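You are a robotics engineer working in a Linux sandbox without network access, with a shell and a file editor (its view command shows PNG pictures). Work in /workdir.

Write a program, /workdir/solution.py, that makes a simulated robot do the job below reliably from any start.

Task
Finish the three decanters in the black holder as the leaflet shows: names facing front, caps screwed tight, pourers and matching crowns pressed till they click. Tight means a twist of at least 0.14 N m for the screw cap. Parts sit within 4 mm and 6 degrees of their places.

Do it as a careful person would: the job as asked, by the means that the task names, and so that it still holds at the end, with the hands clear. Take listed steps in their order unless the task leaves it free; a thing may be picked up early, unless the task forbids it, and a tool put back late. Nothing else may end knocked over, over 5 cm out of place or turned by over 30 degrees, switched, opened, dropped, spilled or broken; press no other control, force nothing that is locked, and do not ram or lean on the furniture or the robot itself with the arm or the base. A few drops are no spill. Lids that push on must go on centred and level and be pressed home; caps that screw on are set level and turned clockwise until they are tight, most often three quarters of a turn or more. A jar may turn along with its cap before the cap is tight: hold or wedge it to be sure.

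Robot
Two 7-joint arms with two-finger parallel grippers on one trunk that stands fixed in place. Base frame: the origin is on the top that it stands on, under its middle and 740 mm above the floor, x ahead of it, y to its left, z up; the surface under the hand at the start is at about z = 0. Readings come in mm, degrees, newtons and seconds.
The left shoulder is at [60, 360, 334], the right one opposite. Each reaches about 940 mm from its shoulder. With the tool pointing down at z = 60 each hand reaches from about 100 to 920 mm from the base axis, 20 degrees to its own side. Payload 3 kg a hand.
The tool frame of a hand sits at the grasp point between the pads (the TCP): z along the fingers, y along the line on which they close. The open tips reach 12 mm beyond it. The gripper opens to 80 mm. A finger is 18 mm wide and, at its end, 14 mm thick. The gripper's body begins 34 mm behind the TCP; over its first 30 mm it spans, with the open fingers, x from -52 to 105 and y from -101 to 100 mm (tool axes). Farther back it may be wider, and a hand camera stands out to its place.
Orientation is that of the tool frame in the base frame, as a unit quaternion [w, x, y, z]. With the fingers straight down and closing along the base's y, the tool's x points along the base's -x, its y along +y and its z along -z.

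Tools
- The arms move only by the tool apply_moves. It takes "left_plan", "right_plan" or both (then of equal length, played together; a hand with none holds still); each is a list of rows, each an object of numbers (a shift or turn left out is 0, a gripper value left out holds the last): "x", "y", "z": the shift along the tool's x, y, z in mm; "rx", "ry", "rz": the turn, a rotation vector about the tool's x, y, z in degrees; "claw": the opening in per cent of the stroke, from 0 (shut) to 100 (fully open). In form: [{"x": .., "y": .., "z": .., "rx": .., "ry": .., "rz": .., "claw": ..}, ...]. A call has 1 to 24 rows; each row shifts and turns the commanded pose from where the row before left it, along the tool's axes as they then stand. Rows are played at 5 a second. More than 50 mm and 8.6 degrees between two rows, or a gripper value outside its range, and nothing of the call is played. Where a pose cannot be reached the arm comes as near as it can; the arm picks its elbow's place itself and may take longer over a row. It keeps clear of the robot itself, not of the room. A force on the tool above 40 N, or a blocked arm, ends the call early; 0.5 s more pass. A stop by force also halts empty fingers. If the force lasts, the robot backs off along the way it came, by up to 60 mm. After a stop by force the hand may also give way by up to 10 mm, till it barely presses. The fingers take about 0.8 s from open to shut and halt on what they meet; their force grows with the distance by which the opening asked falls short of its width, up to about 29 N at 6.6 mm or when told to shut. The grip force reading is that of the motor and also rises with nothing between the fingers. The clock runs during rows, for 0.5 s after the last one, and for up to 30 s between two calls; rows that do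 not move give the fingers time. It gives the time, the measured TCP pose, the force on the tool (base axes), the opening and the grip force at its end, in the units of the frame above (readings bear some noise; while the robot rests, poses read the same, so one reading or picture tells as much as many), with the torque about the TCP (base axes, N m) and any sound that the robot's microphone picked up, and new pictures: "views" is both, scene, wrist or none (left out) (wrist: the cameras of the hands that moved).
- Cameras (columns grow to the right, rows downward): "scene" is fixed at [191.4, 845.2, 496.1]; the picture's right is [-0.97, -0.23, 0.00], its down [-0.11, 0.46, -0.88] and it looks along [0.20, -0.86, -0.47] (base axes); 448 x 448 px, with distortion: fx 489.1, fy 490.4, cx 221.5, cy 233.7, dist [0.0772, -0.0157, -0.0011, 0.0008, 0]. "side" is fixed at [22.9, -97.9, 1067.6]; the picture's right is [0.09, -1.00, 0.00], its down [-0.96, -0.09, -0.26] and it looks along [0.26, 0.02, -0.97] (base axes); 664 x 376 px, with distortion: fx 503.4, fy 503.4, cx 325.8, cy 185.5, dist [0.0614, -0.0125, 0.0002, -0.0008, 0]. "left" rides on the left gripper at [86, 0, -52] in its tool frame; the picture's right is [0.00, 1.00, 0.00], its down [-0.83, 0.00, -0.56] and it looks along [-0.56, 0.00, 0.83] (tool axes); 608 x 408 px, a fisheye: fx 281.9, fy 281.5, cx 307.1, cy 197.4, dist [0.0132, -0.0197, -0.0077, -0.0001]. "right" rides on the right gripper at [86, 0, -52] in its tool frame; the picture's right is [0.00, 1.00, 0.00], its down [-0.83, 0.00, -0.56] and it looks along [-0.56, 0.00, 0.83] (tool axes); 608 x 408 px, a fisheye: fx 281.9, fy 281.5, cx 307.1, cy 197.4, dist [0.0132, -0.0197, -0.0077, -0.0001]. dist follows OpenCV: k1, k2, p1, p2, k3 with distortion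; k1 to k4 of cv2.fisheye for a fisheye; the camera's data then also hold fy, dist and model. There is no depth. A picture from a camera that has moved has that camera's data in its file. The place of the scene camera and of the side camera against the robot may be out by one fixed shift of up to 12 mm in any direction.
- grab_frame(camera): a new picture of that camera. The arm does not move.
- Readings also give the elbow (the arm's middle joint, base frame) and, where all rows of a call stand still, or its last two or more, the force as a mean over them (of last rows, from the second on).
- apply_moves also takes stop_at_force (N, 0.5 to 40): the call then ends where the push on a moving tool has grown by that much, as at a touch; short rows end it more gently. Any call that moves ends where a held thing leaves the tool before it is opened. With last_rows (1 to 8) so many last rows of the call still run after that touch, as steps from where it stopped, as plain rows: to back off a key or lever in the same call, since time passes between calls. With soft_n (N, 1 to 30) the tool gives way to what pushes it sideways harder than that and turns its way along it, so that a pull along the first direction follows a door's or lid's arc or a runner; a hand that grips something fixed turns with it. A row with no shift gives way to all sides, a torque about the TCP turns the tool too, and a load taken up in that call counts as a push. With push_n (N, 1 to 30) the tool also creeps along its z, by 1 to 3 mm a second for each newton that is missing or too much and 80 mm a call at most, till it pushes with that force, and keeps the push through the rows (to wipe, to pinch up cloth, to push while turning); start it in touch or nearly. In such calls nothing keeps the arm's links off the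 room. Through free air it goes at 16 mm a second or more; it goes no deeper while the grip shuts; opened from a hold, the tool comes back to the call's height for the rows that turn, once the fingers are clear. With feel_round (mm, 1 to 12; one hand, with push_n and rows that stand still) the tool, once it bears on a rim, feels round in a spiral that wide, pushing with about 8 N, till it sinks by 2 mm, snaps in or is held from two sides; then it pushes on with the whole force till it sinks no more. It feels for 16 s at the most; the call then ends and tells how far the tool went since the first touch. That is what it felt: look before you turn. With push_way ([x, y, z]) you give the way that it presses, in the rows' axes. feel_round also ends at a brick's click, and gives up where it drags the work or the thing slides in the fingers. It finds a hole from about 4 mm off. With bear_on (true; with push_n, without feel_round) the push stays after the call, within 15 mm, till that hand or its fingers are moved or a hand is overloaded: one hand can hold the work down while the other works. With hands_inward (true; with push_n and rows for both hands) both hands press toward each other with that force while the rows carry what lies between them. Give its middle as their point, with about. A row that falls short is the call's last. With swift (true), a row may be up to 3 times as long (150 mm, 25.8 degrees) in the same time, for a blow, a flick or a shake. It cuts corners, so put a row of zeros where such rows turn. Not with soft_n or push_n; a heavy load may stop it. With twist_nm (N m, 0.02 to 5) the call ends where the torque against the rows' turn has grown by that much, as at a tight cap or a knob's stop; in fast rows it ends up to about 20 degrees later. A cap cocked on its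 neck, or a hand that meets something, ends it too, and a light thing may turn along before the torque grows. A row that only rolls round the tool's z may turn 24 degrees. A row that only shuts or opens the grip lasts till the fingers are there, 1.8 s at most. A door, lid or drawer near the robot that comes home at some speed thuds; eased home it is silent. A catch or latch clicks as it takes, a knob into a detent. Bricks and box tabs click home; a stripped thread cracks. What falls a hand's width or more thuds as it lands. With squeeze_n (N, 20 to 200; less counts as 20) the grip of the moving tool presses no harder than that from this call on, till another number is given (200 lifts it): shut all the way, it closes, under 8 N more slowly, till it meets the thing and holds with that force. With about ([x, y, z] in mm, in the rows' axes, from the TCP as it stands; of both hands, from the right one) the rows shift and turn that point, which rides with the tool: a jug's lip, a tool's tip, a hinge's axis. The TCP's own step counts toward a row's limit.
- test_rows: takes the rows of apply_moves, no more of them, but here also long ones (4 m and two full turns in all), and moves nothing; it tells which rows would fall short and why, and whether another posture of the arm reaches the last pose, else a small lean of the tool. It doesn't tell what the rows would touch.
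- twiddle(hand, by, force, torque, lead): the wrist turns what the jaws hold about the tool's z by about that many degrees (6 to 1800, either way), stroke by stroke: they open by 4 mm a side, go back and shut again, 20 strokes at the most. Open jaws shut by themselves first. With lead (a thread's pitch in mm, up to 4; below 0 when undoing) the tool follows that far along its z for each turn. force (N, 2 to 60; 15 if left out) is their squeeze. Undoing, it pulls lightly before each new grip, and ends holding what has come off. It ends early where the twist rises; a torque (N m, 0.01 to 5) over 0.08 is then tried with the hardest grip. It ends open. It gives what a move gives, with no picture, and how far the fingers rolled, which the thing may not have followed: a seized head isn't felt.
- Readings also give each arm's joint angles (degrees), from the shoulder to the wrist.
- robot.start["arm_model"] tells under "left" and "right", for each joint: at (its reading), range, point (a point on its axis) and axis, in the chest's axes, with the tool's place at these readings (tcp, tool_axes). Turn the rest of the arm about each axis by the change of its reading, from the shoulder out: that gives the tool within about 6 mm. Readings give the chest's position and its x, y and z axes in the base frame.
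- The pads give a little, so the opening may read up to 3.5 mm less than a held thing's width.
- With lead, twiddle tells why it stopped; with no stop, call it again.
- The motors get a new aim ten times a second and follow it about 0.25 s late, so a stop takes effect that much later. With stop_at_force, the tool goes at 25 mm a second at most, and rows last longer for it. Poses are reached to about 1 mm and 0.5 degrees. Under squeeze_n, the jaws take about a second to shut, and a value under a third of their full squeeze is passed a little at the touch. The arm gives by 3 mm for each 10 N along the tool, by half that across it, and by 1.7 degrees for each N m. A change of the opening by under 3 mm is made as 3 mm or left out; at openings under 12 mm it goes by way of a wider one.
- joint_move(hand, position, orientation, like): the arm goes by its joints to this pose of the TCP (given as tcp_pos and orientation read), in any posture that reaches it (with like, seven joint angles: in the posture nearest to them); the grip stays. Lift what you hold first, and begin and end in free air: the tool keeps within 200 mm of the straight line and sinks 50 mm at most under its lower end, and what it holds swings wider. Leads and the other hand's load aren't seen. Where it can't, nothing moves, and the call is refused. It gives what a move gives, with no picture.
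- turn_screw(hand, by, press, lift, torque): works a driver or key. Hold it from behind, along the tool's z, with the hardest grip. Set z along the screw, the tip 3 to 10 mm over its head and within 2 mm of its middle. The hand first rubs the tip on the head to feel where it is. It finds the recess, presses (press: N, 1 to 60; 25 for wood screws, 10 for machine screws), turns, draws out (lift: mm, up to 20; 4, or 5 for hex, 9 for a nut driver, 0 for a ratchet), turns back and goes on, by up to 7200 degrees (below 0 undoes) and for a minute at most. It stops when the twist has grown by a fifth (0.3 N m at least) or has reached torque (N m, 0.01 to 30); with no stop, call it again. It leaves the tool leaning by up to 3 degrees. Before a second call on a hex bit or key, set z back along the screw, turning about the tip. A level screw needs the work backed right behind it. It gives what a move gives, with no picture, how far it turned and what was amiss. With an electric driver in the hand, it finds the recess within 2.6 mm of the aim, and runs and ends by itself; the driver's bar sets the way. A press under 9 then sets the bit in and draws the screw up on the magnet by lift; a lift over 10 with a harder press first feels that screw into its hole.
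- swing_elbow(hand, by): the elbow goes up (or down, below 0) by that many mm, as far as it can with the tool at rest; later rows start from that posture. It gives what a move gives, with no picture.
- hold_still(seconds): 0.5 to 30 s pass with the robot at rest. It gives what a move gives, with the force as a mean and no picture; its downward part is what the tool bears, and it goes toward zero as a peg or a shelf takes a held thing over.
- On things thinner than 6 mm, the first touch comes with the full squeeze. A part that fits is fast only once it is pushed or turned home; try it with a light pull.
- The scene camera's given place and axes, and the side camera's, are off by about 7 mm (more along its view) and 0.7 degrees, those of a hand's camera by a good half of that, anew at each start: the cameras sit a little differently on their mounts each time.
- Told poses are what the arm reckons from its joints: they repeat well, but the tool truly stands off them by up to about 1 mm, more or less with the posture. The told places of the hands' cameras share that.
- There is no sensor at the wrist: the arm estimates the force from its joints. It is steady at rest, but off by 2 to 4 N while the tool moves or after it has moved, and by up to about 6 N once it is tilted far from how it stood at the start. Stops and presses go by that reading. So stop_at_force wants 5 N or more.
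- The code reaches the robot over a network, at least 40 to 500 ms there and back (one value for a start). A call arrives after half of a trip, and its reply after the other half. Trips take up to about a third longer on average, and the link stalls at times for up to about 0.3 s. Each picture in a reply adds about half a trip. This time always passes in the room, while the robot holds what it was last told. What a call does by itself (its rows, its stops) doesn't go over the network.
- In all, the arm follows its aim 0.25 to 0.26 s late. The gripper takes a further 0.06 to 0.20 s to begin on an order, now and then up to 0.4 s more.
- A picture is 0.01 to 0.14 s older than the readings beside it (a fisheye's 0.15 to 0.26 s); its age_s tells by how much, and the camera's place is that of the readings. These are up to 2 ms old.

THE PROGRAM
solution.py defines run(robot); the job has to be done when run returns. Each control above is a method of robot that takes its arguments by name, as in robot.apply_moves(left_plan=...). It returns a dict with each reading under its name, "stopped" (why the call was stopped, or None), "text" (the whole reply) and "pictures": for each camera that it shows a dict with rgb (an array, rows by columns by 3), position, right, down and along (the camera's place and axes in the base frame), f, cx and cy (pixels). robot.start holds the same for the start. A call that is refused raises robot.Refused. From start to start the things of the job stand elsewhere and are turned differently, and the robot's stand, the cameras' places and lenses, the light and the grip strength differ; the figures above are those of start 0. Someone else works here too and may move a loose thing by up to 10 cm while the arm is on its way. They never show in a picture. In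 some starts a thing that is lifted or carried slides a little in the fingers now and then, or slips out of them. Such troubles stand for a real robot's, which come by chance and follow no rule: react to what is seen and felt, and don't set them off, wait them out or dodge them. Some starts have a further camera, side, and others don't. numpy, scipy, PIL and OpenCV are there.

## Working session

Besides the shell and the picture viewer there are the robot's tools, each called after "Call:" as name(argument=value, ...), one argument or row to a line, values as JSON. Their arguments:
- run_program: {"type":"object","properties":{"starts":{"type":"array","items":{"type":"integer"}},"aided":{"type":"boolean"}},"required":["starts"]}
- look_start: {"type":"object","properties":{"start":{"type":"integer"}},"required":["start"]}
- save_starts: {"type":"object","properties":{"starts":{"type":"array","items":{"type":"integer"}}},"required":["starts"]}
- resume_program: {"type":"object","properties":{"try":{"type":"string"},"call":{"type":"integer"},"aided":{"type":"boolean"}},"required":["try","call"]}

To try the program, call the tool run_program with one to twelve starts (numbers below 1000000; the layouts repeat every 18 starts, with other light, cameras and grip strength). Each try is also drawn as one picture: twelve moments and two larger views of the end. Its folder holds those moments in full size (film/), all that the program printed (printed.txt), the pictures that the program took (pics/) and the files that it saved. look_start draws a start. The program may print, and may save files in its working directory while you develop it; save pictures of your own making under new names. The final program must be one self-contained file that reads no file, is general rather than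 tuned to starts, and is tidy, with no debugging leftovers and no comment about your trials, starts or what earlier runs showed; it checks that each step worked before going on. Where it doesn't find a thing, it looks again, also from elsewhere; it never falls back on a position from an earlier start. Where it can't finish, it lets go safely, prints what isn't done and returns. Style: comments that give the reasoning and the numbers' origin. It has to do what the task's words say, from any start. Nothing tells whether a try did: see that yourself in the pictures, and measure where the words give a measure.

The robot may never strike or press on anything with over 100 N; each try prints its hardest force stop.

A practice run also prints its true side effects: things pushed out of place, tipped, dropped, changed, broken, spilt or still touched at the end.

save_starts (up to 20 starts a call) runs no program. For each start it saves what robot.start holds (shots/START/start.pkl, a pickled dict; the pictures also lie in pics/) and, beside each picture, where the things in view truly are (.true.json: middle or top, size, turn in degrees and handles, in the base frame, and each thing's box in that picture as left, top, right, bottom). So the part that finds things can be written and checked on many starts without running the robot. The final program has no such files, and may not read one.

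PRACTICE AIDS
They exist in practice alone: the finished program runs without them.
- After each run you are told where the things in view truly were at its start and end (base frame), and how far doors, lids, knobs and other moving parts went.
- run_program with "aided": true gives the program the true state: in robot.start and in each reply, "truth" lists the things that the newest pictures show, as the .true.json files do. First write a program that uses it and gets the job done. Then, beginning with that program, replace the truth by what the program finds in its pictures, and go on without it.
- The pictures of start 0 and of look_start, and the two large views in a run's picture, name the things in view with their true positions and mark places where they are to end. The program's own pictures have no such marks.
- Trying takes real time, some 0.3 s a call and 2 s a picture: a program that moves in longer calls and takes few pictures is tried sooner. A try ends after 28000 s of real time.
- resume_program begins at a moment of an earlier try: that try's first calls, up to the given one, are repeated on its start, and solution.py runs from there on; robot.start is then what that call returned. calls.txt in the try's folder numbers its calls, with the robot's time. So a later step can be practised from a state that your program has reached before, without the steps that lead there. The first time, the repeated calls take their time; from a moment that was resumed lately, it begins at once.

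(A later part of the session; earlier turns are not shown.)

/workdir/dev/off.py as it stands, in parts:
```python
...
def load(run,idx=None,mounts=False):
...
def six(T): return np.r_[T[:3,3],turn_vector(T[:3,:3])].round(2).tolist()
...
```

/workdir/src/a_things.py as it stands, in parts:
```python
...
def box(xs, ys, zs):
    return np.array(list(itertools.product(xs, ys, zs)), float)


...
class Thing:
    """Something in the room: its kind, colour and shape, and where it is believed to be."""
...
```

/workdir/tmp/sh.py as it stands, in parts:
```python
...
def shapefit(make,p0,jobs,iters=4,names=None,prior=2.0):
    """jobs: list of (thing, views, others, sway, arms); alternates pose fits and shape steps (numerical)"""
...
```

```bash
cd /workdir; cat dev/off.py; echo ------; cat dev/truth.py; echo ------; cat tmp/sh.py; echo ------; cat tmp/s1.py; echo -----; cat tmp/mv.py; echo -----; cat tmp/plan.py; ls runs; ls runs/016_start4 | head -100 | tr '\n' ' '
```

```text
# offline harness: loads the source without the debug hooks
import pickle,glob,sys,time,re
sys.path.insert(0,'/workdir/dev')
from truth import truth
from vu import mont
for f in sorted(glob.glob('/workdir/src/[a-y]_*.py')): exec(compile(open(f).read(),f,'exec'))
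class FA: pass
def load(run,idx=None,mounts=False):
    arms={s:FA() for s in ('left','right')}
    for s,a in arms.items(): a.mount=np.eye(4); a.side=s
    V=[]
    for f in sorted(glob.glob(f'/workdir/runs/{run}/v*.pkl')):
        if idx and int(f[-7:-4]) not in idx: continue
        d=pickle.load(open(f,'rb')); a=arms[d['side']]; a.pose=d['pose']; a.width=d['width']
        if mounts: a.mount=d['mount']
        v=View(d['pic'],a); v.truth=d['truth']; v.n=int(f[-7:-4]); V.append(v)
    return arms,V
def six(T): return np.r_[T[:3,3],turn_vector(T[:3,:3])].round(2).tolist()
def drawfit(thing,k=0,scale=3,pad=12):
    view,pts,e,n=thing.found[k]
    if not len(e): return np.zeros((10,10,3),np.uint8)
    p=view.project(carried(thing.pose,pts)); o=view.outline(thing)[1]
    al=np.vstack([e,o]); lo=np.maximum(al.min(0).astype(int)-pad,0); hi=al.max(0).astype(int)+pad
    im=cv2.resize(view.raw[lo[1]:hi[1],lo[0]:hi[0]],None,fx=scale,fy=scale,interpolation=cv2.INTER_CUBIC)
    for q in o: cv2.circle(im,tuple(((q-lo+.5)*scale).astype(int)),0,(255,255,255))
    for a,b,nn in zip(e,p,n):
        x=(a-b)@nn; cv2.line(im,tuple(((b-lo+.5)*scale).astype(int)),tuple(((b+nn*x*3-lo+.5)*scale).astype(int)),(255,0,255) if abs(x)>.7 else (0,255,255))
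    return im[::-1,::-1]
------
import json,glob,numpy as np
def truth(s):
    out=[]
    for f in sorted(glob.glob(f'/workdir/shots/{s%18}/pics/*.true.json')):
        d=json.load(open(f)); d=d if isinstance(d,list) else d.get('things',d)
        for t in d:
            if not any(o['name']==t['name'] and np.linalg.norm(np.subtract(o['centre'],t['centre']))<5 for o in out): out.append(t)
    return out
------
exec(open('dev/off.py').read())
from scipy.optimize import least_squares
def dbg(*a): pass
def shapefit(make,p0,jobs,iters=4,names=None,prior=2.0):
    """jobs: list of (thing, views, others, sway, arms); alternates pose fits and shape steps (numerical)"""
    p=np.array(p0,float)
    for it in range(iters):
        A=[];b=[];W=[]
        for th,views,others,sway,arms in jobs:
            th.__init__(th.kind,th.colour,th.pose,make(p))
            fit(th,views,sway,others,(4,3,2) if it==0 else (2,2),mounts=arms)
            rows=[]
            for v in views:
                pts,px,n,w=v.edges(th,others,2)
                if len(pts)<3: continue
                def dist(pp,pose,cam=None):
                    t=Thing(th.kind,th.colour,pose,make(pp)); d=[]
                    for piece in t.pieces[:TRACED.get(th.kind)]:
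                        # signed distance of the edge rays from the piece's hull, in normalised image units
                        c=v.camera if cam is None else cam
                        ahead=unit(th.middle-v.eye); r=unit(np.cross(ahead,[.31,.57,.76])); ax=np.array([r,np.cross(ahead,r),ahead])
                        L=(carried(pose,piece)-c[:3,3])@ax.T; f=L[:,:2]/L[:,2:]
                        R=(v.rays(px)@v.camera[:3,:3])@c[:3,:3].T@ax.T; q=R[:,:2]/R[:,2:]
                        from scipy.spatial import ConvexHull
                        eq=ConvexHull(f).equations; d.append((q@eq[:,:2].T+eq[:,2]).max(1)*v.focal[0]*R[:,2]**1.5)
                    return np.min(d,0)
                d0=dist(p,th.pose)
                Jp=np.stack([(dist(p+.05*e,th.pose)-d0)/.05 for e in np.eye(len(p))],1)
                Jx=np.stack([(dist(p,th.pose@nudge(.02*e))-d0)/.02*s for e,s in zip(np.eye(6),sway)],1)
                Jm=np.zeros((len(d0),12))
                if arms:
                    k=6*(v.arm.side=='right'); Jm[:,k:k+6]=np.stack([(dist(p,th.pose,v.camera@nudge(.02*e))-d0)/.02*s for e,s in zip(np.eye(6),[6,6,6,1,1,1])],1)
                rows.append((d0,Jp,np.c_[Jx,Jm,np.full(len(d0),.15)],w/(1+(d0/.5)**2)))
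            if not rows: continue
            d0,Jp,Jn,w=[np.concatenate(x) for x in zip(*rows)]
            N=np.linalg.inv(Jn.T*w@Jn+np.eye(Jn.shape[1])); C=Jp.T*w@Jn
            A.append(Jp.T*w@Jp-C@N@C.T); b.append(Jp.T@(w*d0)-C@N@(Jn.T@(w*d0))); W.append(np.median(np.abs(d0)))
        H=sum(A)+np.eye(len(p))/prior**2
        p=p-np.linalg.solve(H,sum(b)); print(it,p.round(2),'med',np.mean(W).round(3))
    print('  sd',(np.sqrt(np.diag(np.linalg.inv(H)))*.4).round(2)); return p
------
exec(open('tmp/sh.py').read())
cal=pickle.load(open('tmp/cal.pkl','rb'))
def make(p):
    hx,hy,h,c,e,bx,by,top=p
    return [block(c,(hx-e,hy-e,0),(hx-.3*e,hy-.3*e,.3*e),(hx,hy,e),(hx,hy,h-e),(hx-.3*e,hy-.3*e,h-.3*e),(hx-e,hy-e,h))]+[box((-bx,bx),(y-by,y+by),(8,top)) for y in (-110,0,110)]
jobs=[]
for s in (1,2,3,5,6,7):
    arms,V=load(f'014_start{s}'); arms['left'].mount,arms['right'].mount,hp,kp,lp=cal[s]
    jobs.append((Thing('holder','black',hp),V,[],(10,10,0.5,0,0,3),[arms['left'],arms['right']]))
shapefit(make,[42,184,8,4,2,38,40,31],jobs)
-----
import sys,pickle; sys.path.insert(0,'dev')
from vu import mont
# usage: mv.py scale cols run:idx,idx ...
sc=float(sys.argv[1]); cols=int(sys.argv[2]); ims=[]
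for a in sys.argv[3:]:
    r,ix=a.split(':')
    for i in ix.split(','): ims.append(pickle.load(open(f'runs/{r}/v{int(i):03d}.pkl','rb'))['pic']['rgb'][::-1,::-1])
mont(ims,cols,'tmp/a.png',sc)
-----
exec(open('dev/off.py').read())
def dbg(*a): pass
exec(open('tmp/why.py').read())
class Rob:
    Refused=Exception
def mk(s):
    r=Rob(); r.start=pickle.load(open(f'shots/{s}/start.pkl','rb')); J=Job(r); R=J.room; T=truth(s); R.unknown=[]
    c={-425:-40,-375:10,-325:60}[int(min(t['centre'][1] for t in T if t['name']=='pourer'))]
    R.holder=Thing('holder','black',frame((295,c,0))); R.rack=Thing('rack','wood',frame((245,c-330,0)))
    R.walls = [fixture(xs, ys, (0, 1500), R.holder.pose) for xs, ys in (((455, 500), (-900, 900)), ((-600, 500), (-650, -600)))]
    for t in T:
        n=t['name'].split(); p=t['centre']
        if n[-1]=='leaflet': R.leaflet=Thing('leaflet','pale',frame((p[0],p[1],0),spin(Z,t['yaw']+90))@frame((-96,0,0)))
        else: R.loose.append(Thing(n[-1],n[0] if n[0] in COLOURS else 'pale' if n[0]=='pourer' else 'gold',frame((p[0],p[1],2*(n[0]=='pourer')),spin(Z,t['yaw']+90))))
    for a in R.arms: a.joints=a.rest; a.width=60
    return J,R
if __name__=='__main__':
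  for s in map(int,sys.argv[1:]):
    J,R=mk(s); t0=time.time(); print('start',s)
    for kind,col in itertools.product(STEPS,COLOURS[::-1]):
        part=J.next_part(kind,col); t1=time.time()
        try: arm,yaw,lean,above=J.choose_grip(part,col)
        except Setback as e: print('  FAIL',part,part.pose[:2,3]); R.loose.remove(part); continue
        for o in R.arms:
            if o is not arm and o.joints is not o.rest:
                if R.route(o,o.joints,o.rest) is None: print('  NO REST'); why(R,o,o.rest)
                o.joints=o.rest
        w1=R.route(arm,arm.joints,above); (w1 is None) and why(R,arm,above); tool=J.grip_pose(part,yaw,lean); at=part.pose[:2,3].round()
        R.loose.remove(part); arm.held=part; arm.hold=inverse(tool)@part.pose; arm.width=STEPS[kind].width
        arm.joints=arm.chain.easiest(raised(tool,47),above)
        st,post,y2=J.approach(arm,kind,arm.hold,col); w2=R.route(arm,arm.joints,post[0],part,arm.hold); (w2 is None) and why(R,arm,post[0])
        hs=lambda w: None if w is None else [int(arm.chain.forward(q)[0][2,3]) for q in w]
        if J.last[0]>2.5 or time.time()-t1>6 or w1 is None or w2 is None or 'v' in sys.argv[0]: print(f'  {part} {at} {arm.side[0]} yaw {yaw} lean {lean} {J.last} seat {st:.1f} {hs(w1)} {hs(w2)} {time.time()-t1:.0f}s')
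        part.pose=J.seat(col,STEPS[kind].home); R.stacks[col].append(part); arm.held=None; arm.width=60
        arm.joints=arm.chain.easiest(raised(arm.chain.forward(post[-1])[0],20),post[-1])
    print('  ',round(time.time()-t0),'s')
002_start4
003_start4
004_start4
005_start4
006_start4
007_start4
008_start4
009_start4
010_start4
011_start4
012_start4
013_start4
014_start0
014_start1
014_start2
014_start3
014_start5
014_start6
014_start7
014_start8
014_start9
015_start0
015_start4
015_start9
016_start0
016_start4
calls.txt film film.png log.txt pics printed.txt solution.py v001.pkl v002.pkl v003.pkl v004.pkl v005.pkl v006.pkl v007.pkl v008.pkl v009.pkl v010.pkl v011.pkl v012.pkl v013.pkl v014.pkl v015.pkl v016.pkl v017.pkl v018.pkl v019.pkl v020.pkl v021.pkl v022.pkl v023.pkl v024.pkl v025.pkl v026.pkl v027.pkl v028.pkl v029.pkl v030.pkl v031.pkl v032.pkl v033.pkl v034.pkl v035.pkl v036.pkl v037.pkl v038.pkl v039.pkl v040.pkl v041.pkl v042.pkl v043.pkl v044.pkl v045.pkl v046.pkl v047.pkl v048.pkl v049.pkl v050.pkl v051.pkl v052.pkl v053.pkl v054.pkl v055.pkl v056.pkl v057.pkl v058.pkl v059.pkl v060.pkl v061.pkl v062.pkl v063.pkl v064.pkl v065.pkl v066.pkl v067.pkl v068.pkl v069.pkl v070.pkl v071.pkl v072.pkl v073.pkl v074.pkl v075.pkl v076.pkl v077.pkl v078.pkl v079.pkl v080.pkl 
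```

```bash
cd /workdir; grep -v '^   \.' runs/016_start4/log.txt | cut -c1-220 | head -130
```

```text
found red decanter 0.78 | at [475.8, 348.1, 68.0] yaw 19.6 true [476.0, 349.0, 68.0] yaw -70.0 tilt 0
found blue decanter 0.77 | at [385.2, 234.5, 68.0] yaw 93.1 true [385.0, 235.0, 68.0] yaw 3.0 tilt 0
found green decanter 0.67 | at [312.1, 346.4, 68.0] yaw 51.6 true [312.0, 347.0, 68.0] yaw -39.0 tilt 0
found red crown 1.00 | at [442.3, -261.6, 23.5] true [442.0, -261.0, 24.0] yaw -85.0 tilt 0
found blue crown 0.93 | at [445.3, -353.9, 23.5] true [445.0, -353.0, 24.0] yaw -79.0 tilt 0
found green crown 0.90 | at [475.1, -148.6, 23.5] true [475.0, -148.0, 24.0] yaw 168.0 tilt 0
found cap 1.00 | at [338.1, -168.3, 17.5] true [337.0, -167.0, 18.0] yaw -97.0 tilt 0
found collar 1.00 | at [380.1, 69.1, 6.0] true [379.0, 69.0, 6.0] yaw -177.0 tilt 0
found collar 1.00 | at [452.5, 178.2, 6.0] true [452.0, 179.0, 6.0] yaw -171.0 tilt 0
found collar 1.00 | at [496.7, 270.4, 6.0] true [496.0, 271.0, 6.0] yaw -127.0 tilt 0
found cap 0.96 | at [367.8, -374.2, 17.5] true [367.0, -373.0, 18.0] yaw -96.0 tilt 0
found cap 0.95 | at [376.5, -293.0, 17.5] true [376.0, -292.0, 18.0] yaw -95.0 tilt 0
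pick green decanter right yaw 115 lean -5 (0.53, 40, 32, [73, 53, -3, 67, -2, 63, -43]) | at [312.1, 346.4, 68.0] yaw 51.6 true [312.0, 347.0, 68.0] yaw -39.0 tilt 0
refit by [-0.   1.1] | at [312.0, 347.5, 68.0] yaw 50.4 true [312.0, 347.0, 68.0] yaw -39.0 tilt 0
came down: off [-0.43  0.43  0.76]
hold n 100 [-11.46  -1.02 125.27] change [-1.32 -0.98  0.18] [-0.   0.2  0.4] like 0.7542372881355932 | at [296.9, -51.5, 122.2] yaw -0.1 true [296.0, -52.0, 123.0] yaw -89.0 tilt 0
came down: off [-0.36 -0.46  0.01]
touched at 8.3 home 8 heard  | at [296.1, -51.2, 76.3] yaw -0.3 true [295.0, -52.0, 77.0] yaw -90.0 tilt 1
mounted green decanter like 0.9363636363636364 | at [295.6, -51.5, 76.0] yaw -0.8 true [295.0, -51.0, 76.0] yaw -90.0 tilt 0
pick blue decanter right yaw 20 lean 0 (0.0, 40, 50, [61, 37, 0, 97, 0, 46, 41]) | at [385.2, 234.5, 68.0] yaw 93.1 true [385.0, 235.0, 68.0] yaw 3.0 tilt 0
refit by [2.1 0.2] | at [387.3, 234.7, 68.0] yaw 91.1 true [385.0, 235.0, 68.0] yaw 3.0 tilt 0
came down: off [ 0.49 -0.01 -0.6 ]
hold n 83 [  1.15  -1.23 124.95] change [ 1.18 -1.15  0.75] [ 0.3  0.  -4.6] like 0.8818897637795275 | at [296.9, 58.8, 122.9] yaw -175.2 true [297.0, 57.0, 124.0] yaw 93.0 tilt 0
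came down: off [ 0.2  -0.01  0.64]
touched at 7.7 home 8 heard  | at [296.1, 60.0, 75.7] yaw -179.8 true [296.0, 59.0, 77.0] yaw 89.0 tilt 1
mounted blue decanter like 0.9935064935064934 | at [296.3, 59.5, 76.0] yaw -1.6 true [295.0, 60.0, 76.0] yaw 89.0 tilt 0
pick red decanter right yaw 245 lean -15 (0.98, 40, 50, [58, 58, 1, 63, 0, 44, -186]) | at [475.8, 348.1, 68.0] yaw 19.6 true [476.0, 349.0, 68.0] yaw -70.0 tilt 0
refit by [1.3 0.2] | at [477.0, 348.3, 68.0] yaw 21.3 true [476.0, 349.0, 68.0] yaw -70.0 tilt 0
came down: off [-0.04  0.68 -0.02]
hold n 95 [-35.18  -0.95 121.73] change [-1.77 -1.37  0.34] [-0.2  0.5  1.3] like 0.8168316831683167 | at [298.5, 171.4, 122.1] yaw 178.8 true [296.0, 171.0, 123.0] yaw 89.0 tilt 0
came down: off [-0.31 -0.15  0.03]
touched at 7.2 home 8 heard  | at [296.0, 171.1, 75.2] yaw -179.9 true [294.0, 170.0, 76.0] yaw 90.0 tilt 0
mounted red decanter like 0.9134615384615384 | at [296.1, 171.8, 76.0] yaw -2.4 true [294.0, 171.0, 76.0] yaw 90.0 tilt 0
pick collar left yaw 330 lean 10 (0.83, 22, 50, [2, 26, 8, 149, 0, -5, -21]) | at [496.7, 270.4, 6.0] true [496.0, 271.0, 6.0] yaw -127.0 tilt 0
refit by [0.4 0. ] | at [497.2, 270.4, 6.0] true [496.0, 271.0, 6.0] yaw -127.0 tilt 0
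came down: off [-0.06 -0.44 -0.68]
hold n 65 [2.470e+00 1.000e-02 1.432e+01] change [-0.35  0.   -0.21] [ 0.  -0.1  0. ] like 0.975 | at [295.4, -52.1, 175.0] true [296.0, -51.0, 175.0] yaw 173.0 tilt 0
seat n 135 moved [-0.67  0.22] | at [294.9, -51.3, 76.0] yaw -0.2 true [295.0, -51.0, 76.0] yaw -90.0 tilt 0
came down: off [ 0.1  -0.07 -0.33]
touched at 114.0 home 114 heard  | at [295.7, -51.8, 120.0] true [296.0, -51.0, 120.0] yaw 173.0 tilt 0
mounted collar like 0.64 | at [294.9, -51.3, 120.0] true [296.0, -51.0, 120.0] yaw 173.0 tilt 0
pick collar right yaw 330 lean 5 (1.8, 10, 25, [59, 48, -5, 98, -2, 35, 88]) | at [452.5, 178.2, 6.0] true [452.0, 179.0, 6.0] yaw -171.0 tilt 0
refit by [ 1.  -0.4] | at [453.5, 177.8, 6.0] true [452.0, 179.0, 6.0] yaw -171.0 tilt 0
came down: off [-0.18 -0.07 -0.14]
hold n 38 [ 2.360e+00 -1.000e-02  1.434e+01] change [ 1.35 -0.   -0.22] [-0.  -0.1 -0. ] like 1.0 | at [296.7, 57.9, 174.1] true [297.0, 58.0, 174.0] yaw -51.0 tilt 0
seat n 158 moved [-0.37  0.22] | at [296.0, 59.7, 76.0] yaw -1.3 true [295.0, 60.0, 76.0] yaw 89.0 tilt 0
came down: off [-0.45 -0.01  0.31]
touched at 114.0 home 114 heard  | at [296.2, 60.4, 120.0] true [296.0, 60.0, 120.0] yaw -51.0 tilt 0
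mounted collar like 1.0 | at [296.0, 59.7, 120.0] true [296.0, 60.0, 120.0] yaw -51.0 tilt 0
pick collar right yaw 180 lean 10 (1.83, 13, 44, [41, 34, 10, 123, 4, 29, -134]) | at [380.1, 69.1, 6.0] true [379.0, 69.0, 6.0] yaw -177.0 tilt 0
refit by [-0.5  0. ] | at [379.6, 69.1, 6.0] true [379.0, 69.0, 6.0] yaw -177.0 tilt 0
came down: off [ 0.1  -0.02  0.52]
hold n 40 [ 3.32  0.   14.46] change [ 0.24 -0.   -0.74] [ 0. -0.  0.] like 1.0 | at [296.5, 171.2, 175.2] true [297.0, 172.0, 174.0] yaw 93.0 tilt 0
seat n 159 moved [-0.59 -1.51] | at [295.5, 170.3, 76.0] yaw 0.2 true [294.0, 171.0, 76.0] yaw 90.0 tilt 0
came down: off [0.05 0.65 0.09]
touched at 114.8 home 114 heard  | at [295.6, 171.4, 120.8] true [296.0, 172.0, 120.0] yaw 93.0 tilt 0
mounted collar like 1.0 | at [295.5, 170.3, 120.0] true [296.0, 172.0, 120.0] yaw 93.0 tilt 0
pick pourer left yaw 315 lean 0 (0.31, 28, 47, [72, 38, 0, 113, 0, 29, 27]) | at [246.0, -216.2, 15.5] true [245.0, -215.0, 15.0] yaw -90.0 tilt 0
refit by [-0.3  0.3] | at [245.7, -215.9, 15.5] true [245.0, -215.0, 15.0] yaw -90.0 tilt 0
came down: off [ 0.14  0.34 -0.2 ]
seat n 80 moved [0.19 0.55] | at [295.1, -50.7, 76.0] yaw -2.1 true [295.0, -51.0, 76.0] yaw -90.0 tilt 0
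came down: off [-1.03  0.49 -0.5 ]
touched at 133.5 home 132 heard  | at [294.4, -51.2, 147.0] true [295.0, -50.0, 147.0] yaw -150.0 tilt 0
mounted pourer like 1.0 | at [295.1, -50.7, 145.5] true [295.0, -49.0, 145.0] yaw -150.0 tilt 0
pick pourer left yaw 115 lean -5 (0.43, 27, 31, [74, 43, -1, 104, 0, 28, -171]) | at [245.9, -271.2, 15.5] true [245.0, -270.0, 15.0] yaw -90.0 tilt 0
refit by [-1.   1.2] | at [244.9, -270.0, 15.5] true [245.0, -270.0, 15.0] yaw -90.0 tilt 0
came down: off [-0.   -0.39 -0.14]
seat n 91 moved [-0.02  0.32] | at [296.0, 60.0, 76.0] yaw -1.3 true [295.0, 60.0, 76.0] yaw 89.0 tilt 0
came down: off [0.89 0.03 0.1 ]
touched at 133.0 home 132 heard  | at [296.6, 59.7, 146.5] true [297.0, 60.0, 147.0] yaw 60.0 tilt 0
mounted pourer like 0.6153846153846154 | at [296.0, 60.0, 145.5] true [295.0, 60.0, 145.0] yaw 60.0 tilt 0
pick pourer left yaw 340 lean -20 (2.48, 33, 46, [64, 61, 12, 68, 6, 65, 47]) | at [245.8, -326.2, 15.5] true [245.0, -325.0, 15.0] yaw -90.0 tilt 0
refit by [ 0.4 -0. ] | at [246.2, -326.2, 15.5] true [245.0, -325.0, 15.0] yaw -90.0 tilt 0
came down: off [ 0.19  0.13 -0.45]
seat n 70 moved [-1.55  0.85] | at [293.9, 171.1, 76.0] yaw 0.1 true [295.0, 171.0, 76.0] yaw 90.0 tilt 0
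came down: off [-0.45  0.39  0.1 ]
touched at 132.7 home 132 heard  | at [294.5, 170.3, 146.2] true [294.0, 172.0, 147.0] yaw -150.0 tilt 0
mounted pourer like 0.6153846153846154 | at [293.9, 171.1, 145.5] true [294.0, 171.0, 145.0] yaw -150.0 tilt 0
pick cap left yaw 145 lean 0 (0.01, 25, 39, [62, 37, 0, 115, 0, 28, -153]) | at [338.1, -168.3, 17.5] true [337.0, -167.0, 18.0] yaw -97.0 tilt 0
refit by [-1.7  0.9] | at [336.4, -167.4, 17.5] true [337.0, -167.0, 18.0] yaw -97.0 tilt 0
came down: off [0.15 0.52 0.2 ]
hold n 78 [5.300e-01 2.000e-02 2.687e+01] change [ 0.24  0.   -1.33] [-0.  -0.1  0. ] like 1.0 | at [295.5, -50.7, 201.5] true [295.0, -51.0, 201.0] yaw 22.0 tilt 0
seat n 81 moved [0.55 0.96] | at [295.6, -49.8, 76.0] yaw -1.3 true [295.0, -49.0, 76.0] yaw -90.0 tilt 0
came down: off [ 0.45 -0.32  0.13]
touched at 134.6 home 128 heard  | at [296.1, -49.8, 152.1] true [296.0, -50.0, 151.0] yaw 22.0 tilt 0
screwed, sunk 7.2
mounted cap like 0.6538461538461539 | at [295.6, -49.8, 145.5] true [295.0, -50.0, 145.0] yaw 24.0 tilt 0
pick cap left yaw 170 lean -5 (0.2, 26, 50, [68, 54, -4, 83, -1, 40, -123]) | at [376.5, -293.0, 17.5] true [376.0, -292.0, 18.0] yaw -95.0 tilt 0
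refit by [-1.6  0.2] | at [375.0, -292.7, 17.5] true [376.0, -292.0, 18.0] yaw -95.0 tilt 0
came down: off [-0.15  0.03  0.16]
hold n 33 [-3.01  0.04 28.43] change [-0.58 -0.   -0.37] [-0.  -0.1  0. ] like 0.9125 | at [295.6, 59.5, 200.3] true [296.0, 61.0, 201.0] yaw -5.0 tilt 0
seat n 89 moved [ 0.48 -0.62] | at [296.4, 59.4, 76.0] yaw -0.9 true [295.0, 60.0, 76.0] yaw 89.0 tilt 0
came down: off [-0.01  0.27  0.51]
touched at 133.6 home 128 heard  | at [295.9, 59.7, 151.1] true [296.0, 61.0, 151.0] yaw -5.0 tilt 0
screwed, sunk 5.5
mounted cap like 0.7272727272727273 | at [296.4, 59.4, 145.5] true [295.0, 60.0, 145.0] yaw -3.0 tilt 0
pick cap left yaw 145 lean -15 (2.49, 21, 34, [74, 64, -8, 67, -3, 37, -142]) | at [367.8, -374.2, 17.5] true [367.0, -373.0, 18.0] yaw -96.0 tilt 0
refit by [-1.1  1. ] | at [366.7, -373.2, 17.5] true [367.0, -373.0, 18.0] yaw -96.0 tilt 0
came down: off [-0.42  0.13  0.08]
hold n 31 [-8.21  0.08 28.29] change [-0.71 -0.   -0.76] [ 0.  0. -0.] like 0.7654320987654322 | at [293.5, 170.8, 201.0] true [294.0, 171.0, 201.0] yaw 24.0 tilt 0
seat n 84 moved [ 1.42 -0.46] | at [295.3, 170.7, 76.0] yaw 0.3 true [294.0, 171.0, 76.0] yaw 90.0 tilt 0
came down: off [ 0.6  -0.26  0.65]
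touched at 133.8 home 128 heard  | at [295.5, 169.7, 151.3] true [296.0, 170.0, 151.0] yaw 24.0 tilt 0
screwed, sunk 5.5
mounted cap like 0.7236842105263157 | at [295.3, 170.7, 145.5] true [295.0, 170.0, 145.0] yaw 25.0 tilt 0
pick green crown left yaw 0 lean 10 (1.09, 13, 33, [61, 43, -10, 106, -3, 26, 57]) | at [475.1, -148.6, 23.5] true [475.0, -148.0, 24.0] yaw 168.0 tilt 0
refit by [0.2 0.1] | at [475.3, -148.5, 23.5] true [475.0, -148.0, 24.0] yaw 168.0 tilt 0
came down: off [0.31 0.43 0.22]
hold n 66 [ 5.81  0.08 35.75] change [-0.6   0.    0.73] [ 0. -0.  0.] like 0.9655172413793103 | at [295.9, -50.9, 209.8] true [296.0, -50.0, 211.0] yaw 78.0 tilt 0
seat n 75 moved [-0.63 -0.22] | at [295.0, -50.0, 76.0] yaw -1.1 true [295.0, -50.0, 76.0] yaw -89.0 tilt 0
came down: off [-0.09 -0.07  0.19]
touched at 126.6 home 126 heard  | at [295.4, -50.4, 150.1] true [295.0, -49.0, 151.0] yaw 78.0 tilt 0
mounted green crown like 0.793103448275862 | at [295.0, -50.0, 149.5] true [295.0, -50.0, 150.0] yaw 79.0 tilt 0
pick blue crown right yaw 335 lean -5 (0.45, 24, 50, [-5, 17, 5, 154, 2, 14, 23]) | at [445.3, -353.9, 23.5] true [445.0, -353.0, 24.0] yaw -79.0 tilt 0
refit by [ 0.4 -0.3] | at [445.7, -354.2, 23.5] true [445.0, -353.0, 24.0] yaw -79.0 tilt 0
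came down: off [ 0.84 -0.18 -0.24]
hold n 52 [-0.67 -0.12 35.13] change [ 1.39 -0.    0.78] [ 0. -0. -0.] like 0.9428571428571428 | at [296.9, 58.0, 210.1] true [297.0, 58.0, 211.0] yaw 71.0 tilt 0
seat n 59 moved [-0.48  0.06] | at [296.0, 59.5, 76.0] yaw 1.1 true [295.0, 60.0, 76.0] yaw 91.0 tilt 0
came down: off [-0.12 -0.   -0.25]
touched at 125.7 home 126 heard snap | at [295.9, 59.7, 149.2] true [296.0, 60.0, 150.0] yaw 71.0 tilt 0
mounted blue crown like 0.8 | at [296.0, 59.5, 149.5] true [295.0, 60.0, 150.0] yaw 71.0 tilt 0
pick red crown right yaw 15 lean -5 (0.08, 39, 50, [15, 17, 0, 152, 0, 16, 0]) | at [442.3, -261.6, 23.5] true [442.0, -261.0, 24.0] yaw -85.0 tilt 0
refit by [0.2 0.1] | at [442.5, -261.5, 23.5] true [442.0, -261.0, 24.0] yaw -85.0 tilt 0
came down: off [0.2  0.93 0.36]
hold n 43 [-1.37  0.15 34.28] change [ 1.36 -0.   -0.61] [ 0.  0. -0.] like 0.9607843137254902 | at [296.1, 169.8, 211.9] true [296.0, 170.0, 211.0] yaw 4.0 tilt 0
seat n 81 moved [ 1.01 -0.92] | at [296.3, 169.7, 76.0] yaw 1.0 true [295.0, 170.0, 76.0] yaw 91.0 tilt 0
came down: off [-0.15  0.08  0.82]
touched at 161.7 home 126 heard  | at [296.6, 170.2, 185.2] true [296.0, 171.0, 185.0] yaw 4.0 tilt 0
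SETBACK red crown: the red crown stopped 36 mm short of its place
hold n 36 [-1.13  0.15 34.04] change [ 0.23 -0.   -0.24] [ 0.   0.1 -0. ] like 0.9607843137254902 | at [295.9, 169.4, 211.3] true [296.0, 170.0, 210.0] yaw 4.0 tilt 0
```

```bash
cd /workdir; grep 'view ' runs/016_start4/log.txt | awk '{printf "%s:%s ", $3,$5}'; echo; cat > tmp/ls.py <<'E'
import pickle,sys,glob,numpy as np
for f in sorted(glob.glob(f'runs/{sys.argv[1]}/v*.pkl')):
    d=pickle.load(open(f,'rb')); l=-d['pose'][:3,0]
    print(f[-7:-4],d['side'][0],d['pose'][:3,3].round().astype(int).tolist(),int(np.degrees(np.arctan2(l[1],l[0]))),d['held'] or '',end=' | ')
E
python3 tmp/ls.py 016_start4; echo; python3 tmp/ls.py 016_start0; echo; python3 tmp/ls.py 014_start1; cat tmp/h.py
```

```text
1:7 2:12 3:15 4:22 5:25 6:28 7:33 8:36 9:40 10:44 11:52 12:56 13:59 14:63 15:99 16:115 17:123 18:129 19:142 20:151 21:166 22:187 23:198 24:209 25:224 26:229 27:239 28:250 29:270 30:276 31:286 32:297 33:311 34:318 35:329 36:345 37:363 38:369 39:382 40:394 41:419 42:426 43:441 44:461 45:481 46:487 47:502 48:510 49:534 50:541 51:623 52:630 53:647 54:654 55:730 56:742 57:761 58:766 59:843 60:850 61:872 62:878 63:893 64:903 65:918 66:922 67:931 68:937 69:950 70:955 71:965 72:970 73:981 74:986 75:1000 76:1005 77:1016 78:1022 79:1033 80:1039 
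001 l [400, 330, 410] 0  | 002 l [330, 170, 410] 0  | 003 l [330, 0, 410] 0  | 004 r [400, -330, 410] 0  | 005 r [330, -170, 410] 0  | 006 r [330, 0, 411] 0  | 007 r [307, 52, 230] -30  | 008 r [307, 52, 230] 60  | 009 r [307, 52, 230] 150  | 010 r [308, 51, 230] -120  | 011 l [307, 52, 230] 29  | 012 l [307, 52, 230] -59  | 013 l [307, 52, 230] -149  | 014 l [307, 52, 230] 120  | 015 r [312, 346, 190] 115  | 016 r [296, -52, 180] 65 ('decanter', 'green') | 017 r [294, -54, 209] 65  | 018 r [385, 234, 190] 20  | 019 r [296, 60, 180] 109 ('decanter', 'blue') | 020 r [295, 62, 207] 104  | 021 r [476, 348, 191] -115  | 022 r [296, 170, 181] 43 ('decanter', 'red') | 023 r [293, 169, 208] 45  | 024 l [497, 270, 81] -30  | 025 l [295, -52, 183] -179 ('collar', 'gold') | 026 l [295, -52, 184] -90 ('collar', 'gold') | 027 l [294, -51, 203] -90  | 028 r [452, 178, 80] -29  | 029 r [297, 60, 183] -179 ('collar', 'gold') | 030 r [297, 59, 183] 90 ('collar', 'gold') | 031 r [295, 61, 204] 89  | 032 r [380, 69, 81] -179  | 033 r [296, 172, 184] -179 ('collar', 'gold') | 034 r [296, 172, 184] 90 ('collar', 'gold') | 035 r [296, 172, 204] 90  | 036 l [246, -216, 94] -45  | 037 l [294, -52, 195] 165 ('pourer', 'pale') | 038 l [295, -51, 196] -104 ('pourer', 'pale') | 039 l [294, -49, 234] -104  | 040 l [246, -271, 94] 115  | 041 l [296, 59, 196] -4 ('pourer', 'pale') | 042 l [296, 60, 195] -94 ('pourer', 'pale') | 043 l [296, 61, 235] -95  | 044 l [245, -326, 96] -20  | 045 l [296, 171, 198] 9 ('pourer', 'pale') | 046 l [296, 170, 198] -79 ('pourer', 'pale') | 047 l [294, 172, 236] -80  | 048 l [338, -168, 93] 145  | 049 l [295, -51, 212] -4 ('cap', 'gold') | 050 l [296, -51, 211] -94 ('cap', 'gold') | 051 l [296, -50, 229] -57  | 052 l [376, -292, 94] 170  | 053 l [296, 60, 212] -9 ('cap',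 'gold') | 054 l [296, 60, 211] -100 ('cap', 'gold') | 055 l [296, 60, 232] -59  | 056 l [367, -375, 95] 145  | 057 l [294, 171, 213] -4 ('cap', 'gold') | 058 l [294, 171, 213] -94 ('cap', 'gold') | 059 l [294, 171, 233] -117  | 060 l [475, -148, 100] 0  | 061 l [295, -50, 223] -179 ('crown', 'green') | 062 l [296, -50, 222] -90 ('crown', 'green') | 063 l [295, -50, 237] -89  | 064 r [445, -354, 100] -24  | 065 r [295, 59, 222] -145 ('crown', 'blue') | 066 r [296, 60, 222] 124 ('crown', 'blue') | 067 r [294, 62, 237] 124  | 068 r [442, -262, 100] 15  | 069 r [296, 171, 222] 15 ('crown', 'red') | 070 r [296, 171, 223] 104 ('crown', 'red') | 071 r [298, 170, 222] 14 ('crown', 'red') | 072 r [295, 171, 222] 105 ('crown', 'red') | 073 r [298, 171, 221] 15 ('crown', 'red') | 074 r [296, 171, 221] 105 ('crown', 'red') | 075 r [298, 170, 222] 15 ('crown', 'red') | 076 r [296, 171, 221] 104 ('crown', 'red') | 077 r [298, 170, 222] 15 ('crown', 'red') | 078 r [295, 171, 221] 104 ('crown', 'red') | 079 r [298, 170, 221] 15 ('crown', 'red') | 080 r [296, 172, 221] 104 ('crown', 'red') | 
001 l [400, 330, 410] 0  | 002 l [330, 170, 410] 0  | 003 l [330, 0, 410] 0  | 004 r [400, -330, 410] 0  | 005 r [330, -170, 410] 0  | 006 r [330, 0, 410] 0  | 007 r [315, -36, 230] -30  | 008 r [315, -36, 230] 59  | 009 r [315, -36, 230] 149  | 010 r [315, -36, 230] -120  | 011 l [315, -35, 231] 29  | 012 l [315, -35, 230] -60  | 013 l [315, -35, 230] -149  | 014 l [315, -35, 231] 120  | 015 l [405, 117, 190] 55  | 016 l [405, 117, 189] 55  | 017 l [294, -150, 178] -110 ('decanter', 'green') | 018 l [294, -150, 206] -111  | 019 r [176, 245, 191] 145  | 020 r [295, -39, 180] -111 ('decanter', 'blue') | 021 r [295, -40, 181] -111 ('decanter', 'blue') | 022 r [294, -39, 208] -110  | 023 r [372, 329,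 189] -115  | 024 r [295, 73, 180] 106 ('decanter', 'red') | 025 r [296, 70, 208] 104  | 026 l [374, 416, 81] 10  | 027 l [295, -149, 185] -20 ('collar', 'gold') | 028 l [295, -149, 185] -109 ('collar', 'gold') | 029 l [295, -149, 205] -109  | 030 l [390, 22, 79] 5  | 031 l [390, 22, 79] 5  | 032 l [295, -40, 182] -24 ('collar', 'gold') | 033 l [294, -40, 182] -114 ('collar', 'gold') | 034 l [295, -39, 202] -114  | 035 l [360, -101, 81] -5  | 036 l [294, 72, 185] -4 ('collar', 'gold') | 037 l [295, 72, 184] -94 ('collar', 'gold') | 038 l [295, 71, 205] -94  | 039 l [350, -377, 96] 109  | 040 l [350, -376, 95] 110  | 041 l [349, -375, 95] 110  | 042 l [348, -374, 96] 110  | 043 l [348, -372, 96] 110  | 044 l [348, -368, 96] 110  | 
exec(open('dev/off.py').read())
cal=pickle.load(open('tmp/cal.pkl','rb'))
NM={'decanter':'%s decanter','crown':'%s crown','cap':'screw cap','collar':'neck collar'}
K={0:[],1:[]}
for s in (0,1,2,3,5,6,7,8,9):
    arms,V=load(f'014_start{s}'); arms['left'].mount,arms['right'].mount,hp,kp,lp=cal[s]; T=truth(s)
    others=[Thing('holder','black',hp),Thing('rack','wood',kp),Thing('leaflet','pale',lp)]; t0=time.time(); out=''
    for kind,cols,n in (('decanter',('red','blue','green'),1),('crown',('red','blue','green'),1),('cap',('gold',),3),('collar',('gold',),3)):
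        for c in cols:
            F=search(kind,c,V,others); keep=[]; rej=0
            for sc,t in F:
                if len(keep)<n and all(apart(t.pose,k.pose)>25 for k in keep):
                    keep.append(t); nm=NM[kind].replace('%s',c); tt=min([x for x in T if x['name']==nm],key=lambda x:np.linalg.norm(np.array(x['centre'][:2])-t.pose[:2,3])); e=t.pose[:2,3]-tt['centre'][:2]
                    out+=f' {kind[:3]}{c[0]} {sc:.2f}({e[0]:.0f},{e[1]:.0f})'
                    if kind=='decanter':
                        ev=name_evidence(t,V,others); yaw=six(t.pose)[5]+(90 if ev>0 else 0); out+=f'y{(yaw-tt["yaw"]+90)%180-90:.1f}e{abs(ev):.1f}'
                        for q,k,f in t.log: K[int((q%2==0)==(ev>0))].append(k)
                elif all(apart(t.pose,k.pose)>25 for k in keep): rej=max(rej,sc)
            if rej>.25: out+=f' REJ{rej:.2f}'
            others+=keep
    print(s,round(time.time()-t0,1),out)
for k in K: print(k,np.percentile(K[k],[0,2,10,50,90,98,100]))Traceback (most recent call last):
  File "/workdir/tmp/ls.py", line 4, in <module>
    print(f[-7:-4],d['side'][0],d['pose'][:3,3].round().astype(int).tolist(),int(np.degrees(np.arctan2(l[1],l[0]))),d['held'] or '',end=' | ')
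                                                                                                                    ~^^^^^^^^
KeyError: 'held'
```

```bash
cd /workdir; python3 tmp/mv.py 1.5 2 016_start4:32,9,30,62
```

```text
(no output)
```

View /workdir/tmp/a.png

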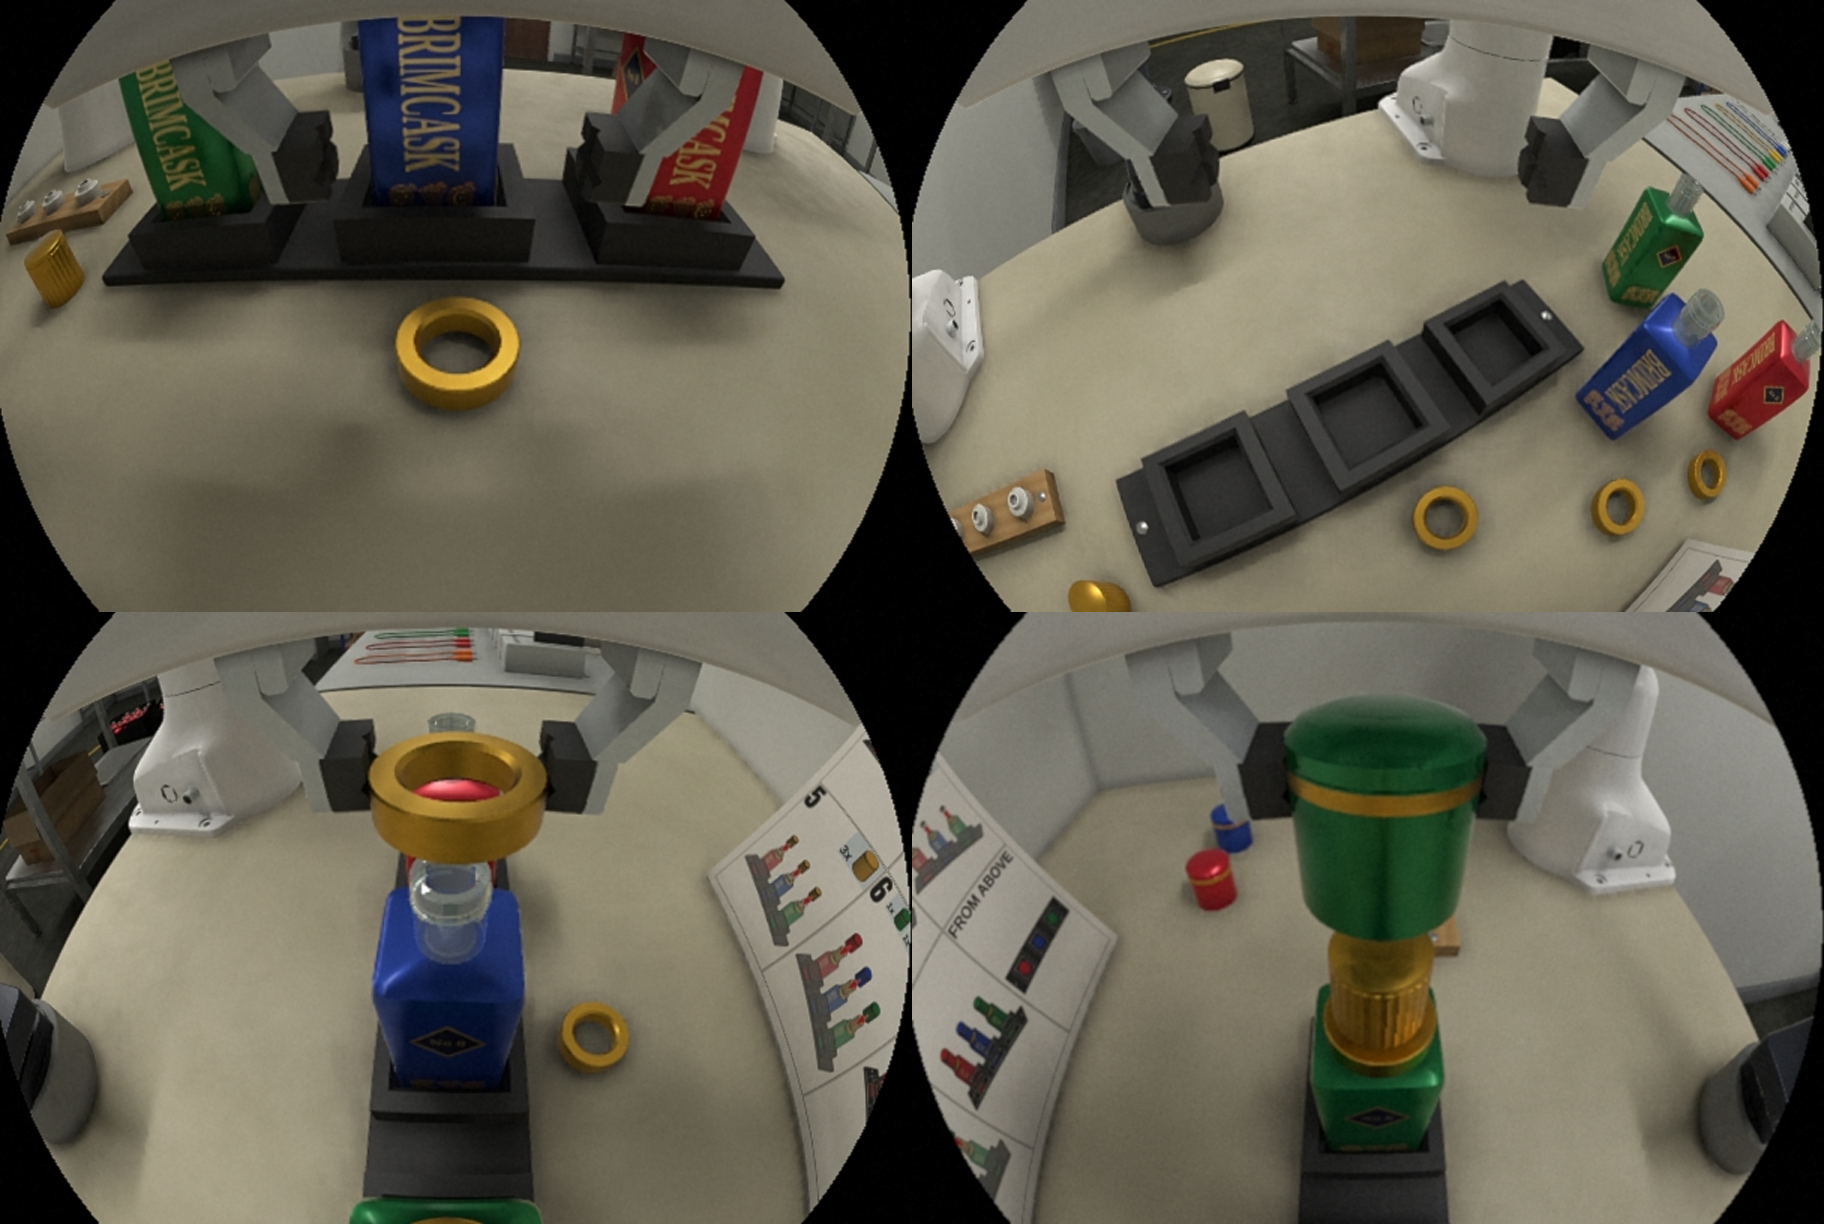

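```bash
cd /workdir; cat > tmp/s2.py <<'E'
exec(open('tmp/sh.py').read())
cal=pickle.load(open('tmp/cal.pkl','rb'))
def make(p):
    hx,hy,h,bx,by,top,pitch=p
    return [box((-hx,hx),(-hy,hy),(0,h))]+[box((-bx,bx),(y-by,y+by),(8,top)) for y in (-pitch,0,pitch)]
for zs in (0,0.5):
  jobs=[]
  for s in (1,2,3,5,6,7):
    arms,V=load(f'014_start{s}'); arms['left'].mount,arms['right'].mount,hp,kp,lp=cal[s]
    jobs.append((Thing('holder','black',hp),V,[],(10,10,zs,0,0,3),[arms['left'],arms['right']]))
  shapefit(make,[42,184,8,38,38,30,110],jobs)
  for j in jobs: print(six(j[0].pose),six(j[4][0].mount),six(j[4][1].mount))
E
python3 tmp/s2.py; python3 - <<'E'
import pickle,glob
for f in sorted(glob.glob('/workdir/runs/014_start1/v*.pkl')):
    d=pickle.load(open(f,'rb')); print(d['side'][0],d['pose'][:3,3].round().tolist(),end=' ')
E
```

```text
0 [ 41.84 184.52   6.8   38.25  39.11  28.63 110.47] med 0.222
1 [ 41.76 184.68   6.32  38.27  39.62  28.29 110.57] med 0.182
2 [ 41.75 184.77   6.12  38.27  39.83  28.18 110.59] med 0.184
3 [ 41.74 184.79   6.05  38.27  39.94  28.15 110.58] med 0.188
  sd [0.02 0.05 0.07 0.04 0.04 0.1  0.05]
[294.05, 59.81, 0.0, 0.0, 0.0, 0.03] [2.19, 1.76, -3.65, 0.21, 0.23, 0.5] [-2.0, 0.38, -2.56, 0.08, 0.69, 0.1]
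[293.6, -40.84, 0.0, 0.0, 0.0, -0.11] [-0.48, 0.23, -2.1, -0.2, -0.04, -0.36] [1.58, -2.17, 3.76, 0.04, -0.23, -0.19]
[293.68, 60.03, 0.0, 0.0, 0.0, 0.07] [0.12, 0.55, 0.31, -0.67, 0.1, -0.11] [1.77, -1.98, 4.7, 0.03, 0.21, 0.15]
[295.0, -40.27, 0.0, 0.0, 0.0, 0.04] [0.42, 0.33, 2.9, -0.1, -0.41, 0.08] [0.63, -2.81, 2.75, 0.3, -0.07, 0.31]
[295.26, 10.17, 0.0, 0.0, 0.0, -0.03] [-0.24, -2.92, 2.51, -0.34, 0.1, 0.2] [-3.9, 4.13, 6.89, -0.55, 0.19, 0.31]
[294.11, -39.08, 0.0, 0.0, 0.0, 0.05] [1.57, 2.86, -4.43, 0.12, 0.61, 0.03] [0.93, -1.91, 2.47, -0.03, 0.02, 0.14]
0 [ 41.85 184.53   6.7   38.24  39.12  28.57 110.42] med 0.218
1 [ 41.78 184.7    6.01  38.25  39.62  28.09 110.53] med 0.18
2 [ 41.78 184.81   5.56  38.23  39.82  27.83 110.52] med 0.184
3 [ 41.79 184.86   5.24  38.22  39.94  27.62 110.5 ] med 0.185
  sd [0.03 0.05 0.09 0.04 0.04 0.11 0.05]
[294.07, 59.81, 1.14, 0.0, 0.0, 0.03] [2.17, 2.31, -3.89, 0.26, 0.23, 0.5] [-2.06, 0.87, -2.81, 0.12, 0.71, 0.08]
[293.61, -40.84, 0.8, 0.0, 0.0, -0.11] [-0.53, 0.46, -2.25, -0.19, -0.04, -0.35] [1.59, -1.94, 3.59, 0.05, -0.23, -0.19]
[293.69, 60.03, 0.02, 0.0, 0.0, 0.07] [0.06, 0.18, 0.58, -0.69, 0.11, -0.13] [1.73, -2.28, 4.99, 0.02, 0.22, 0.17]
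[295.01, -40.27, 0.19, 0.0, 0.0, 0.04] [0.45, 0.11, 3.1, -0.11, -0.42, 0.07] [0.64, -3.03, 2.95, 0.28, -0.07, 0.31]
[295.27, 10.17, 0.66, 0.0, 0.0, -0.03] [-0.26, -2.76, 2.46, -0.32, 0.1, 0.2] [-3.89, 4.27, 6.82, -0.54, 0.2, 0.31]
[294.13, -39.09, 0.89, 0.0, 0.0, 0.05] [1.54, 3.18, -4.64, 0.14, 0.61, 0.04] [0.94, -1.58, 2.22, -0.0, 0.02, 0.13]
l [400.0, 330.0, 401.0] l [330.0, 170.0, 420.0] l [330.0, 1.0, 400.0] l [311.0, -0.0, 230.0] l [310.0, 0.0, 230.0] l [310.0, -0.0, 230.0] l [310.0, 0.0, 230.0] r [400.0, -330.0, 400.0] r [330.0, -170.0, 420.0] r [330.0, -0.0, 400.0] r [310.0, -0.0, 230.0] r [310.0, -0.0, 230.0] r [310.0, -0.0, 230.0] r [310.0, 0.0, 230.0] 
```

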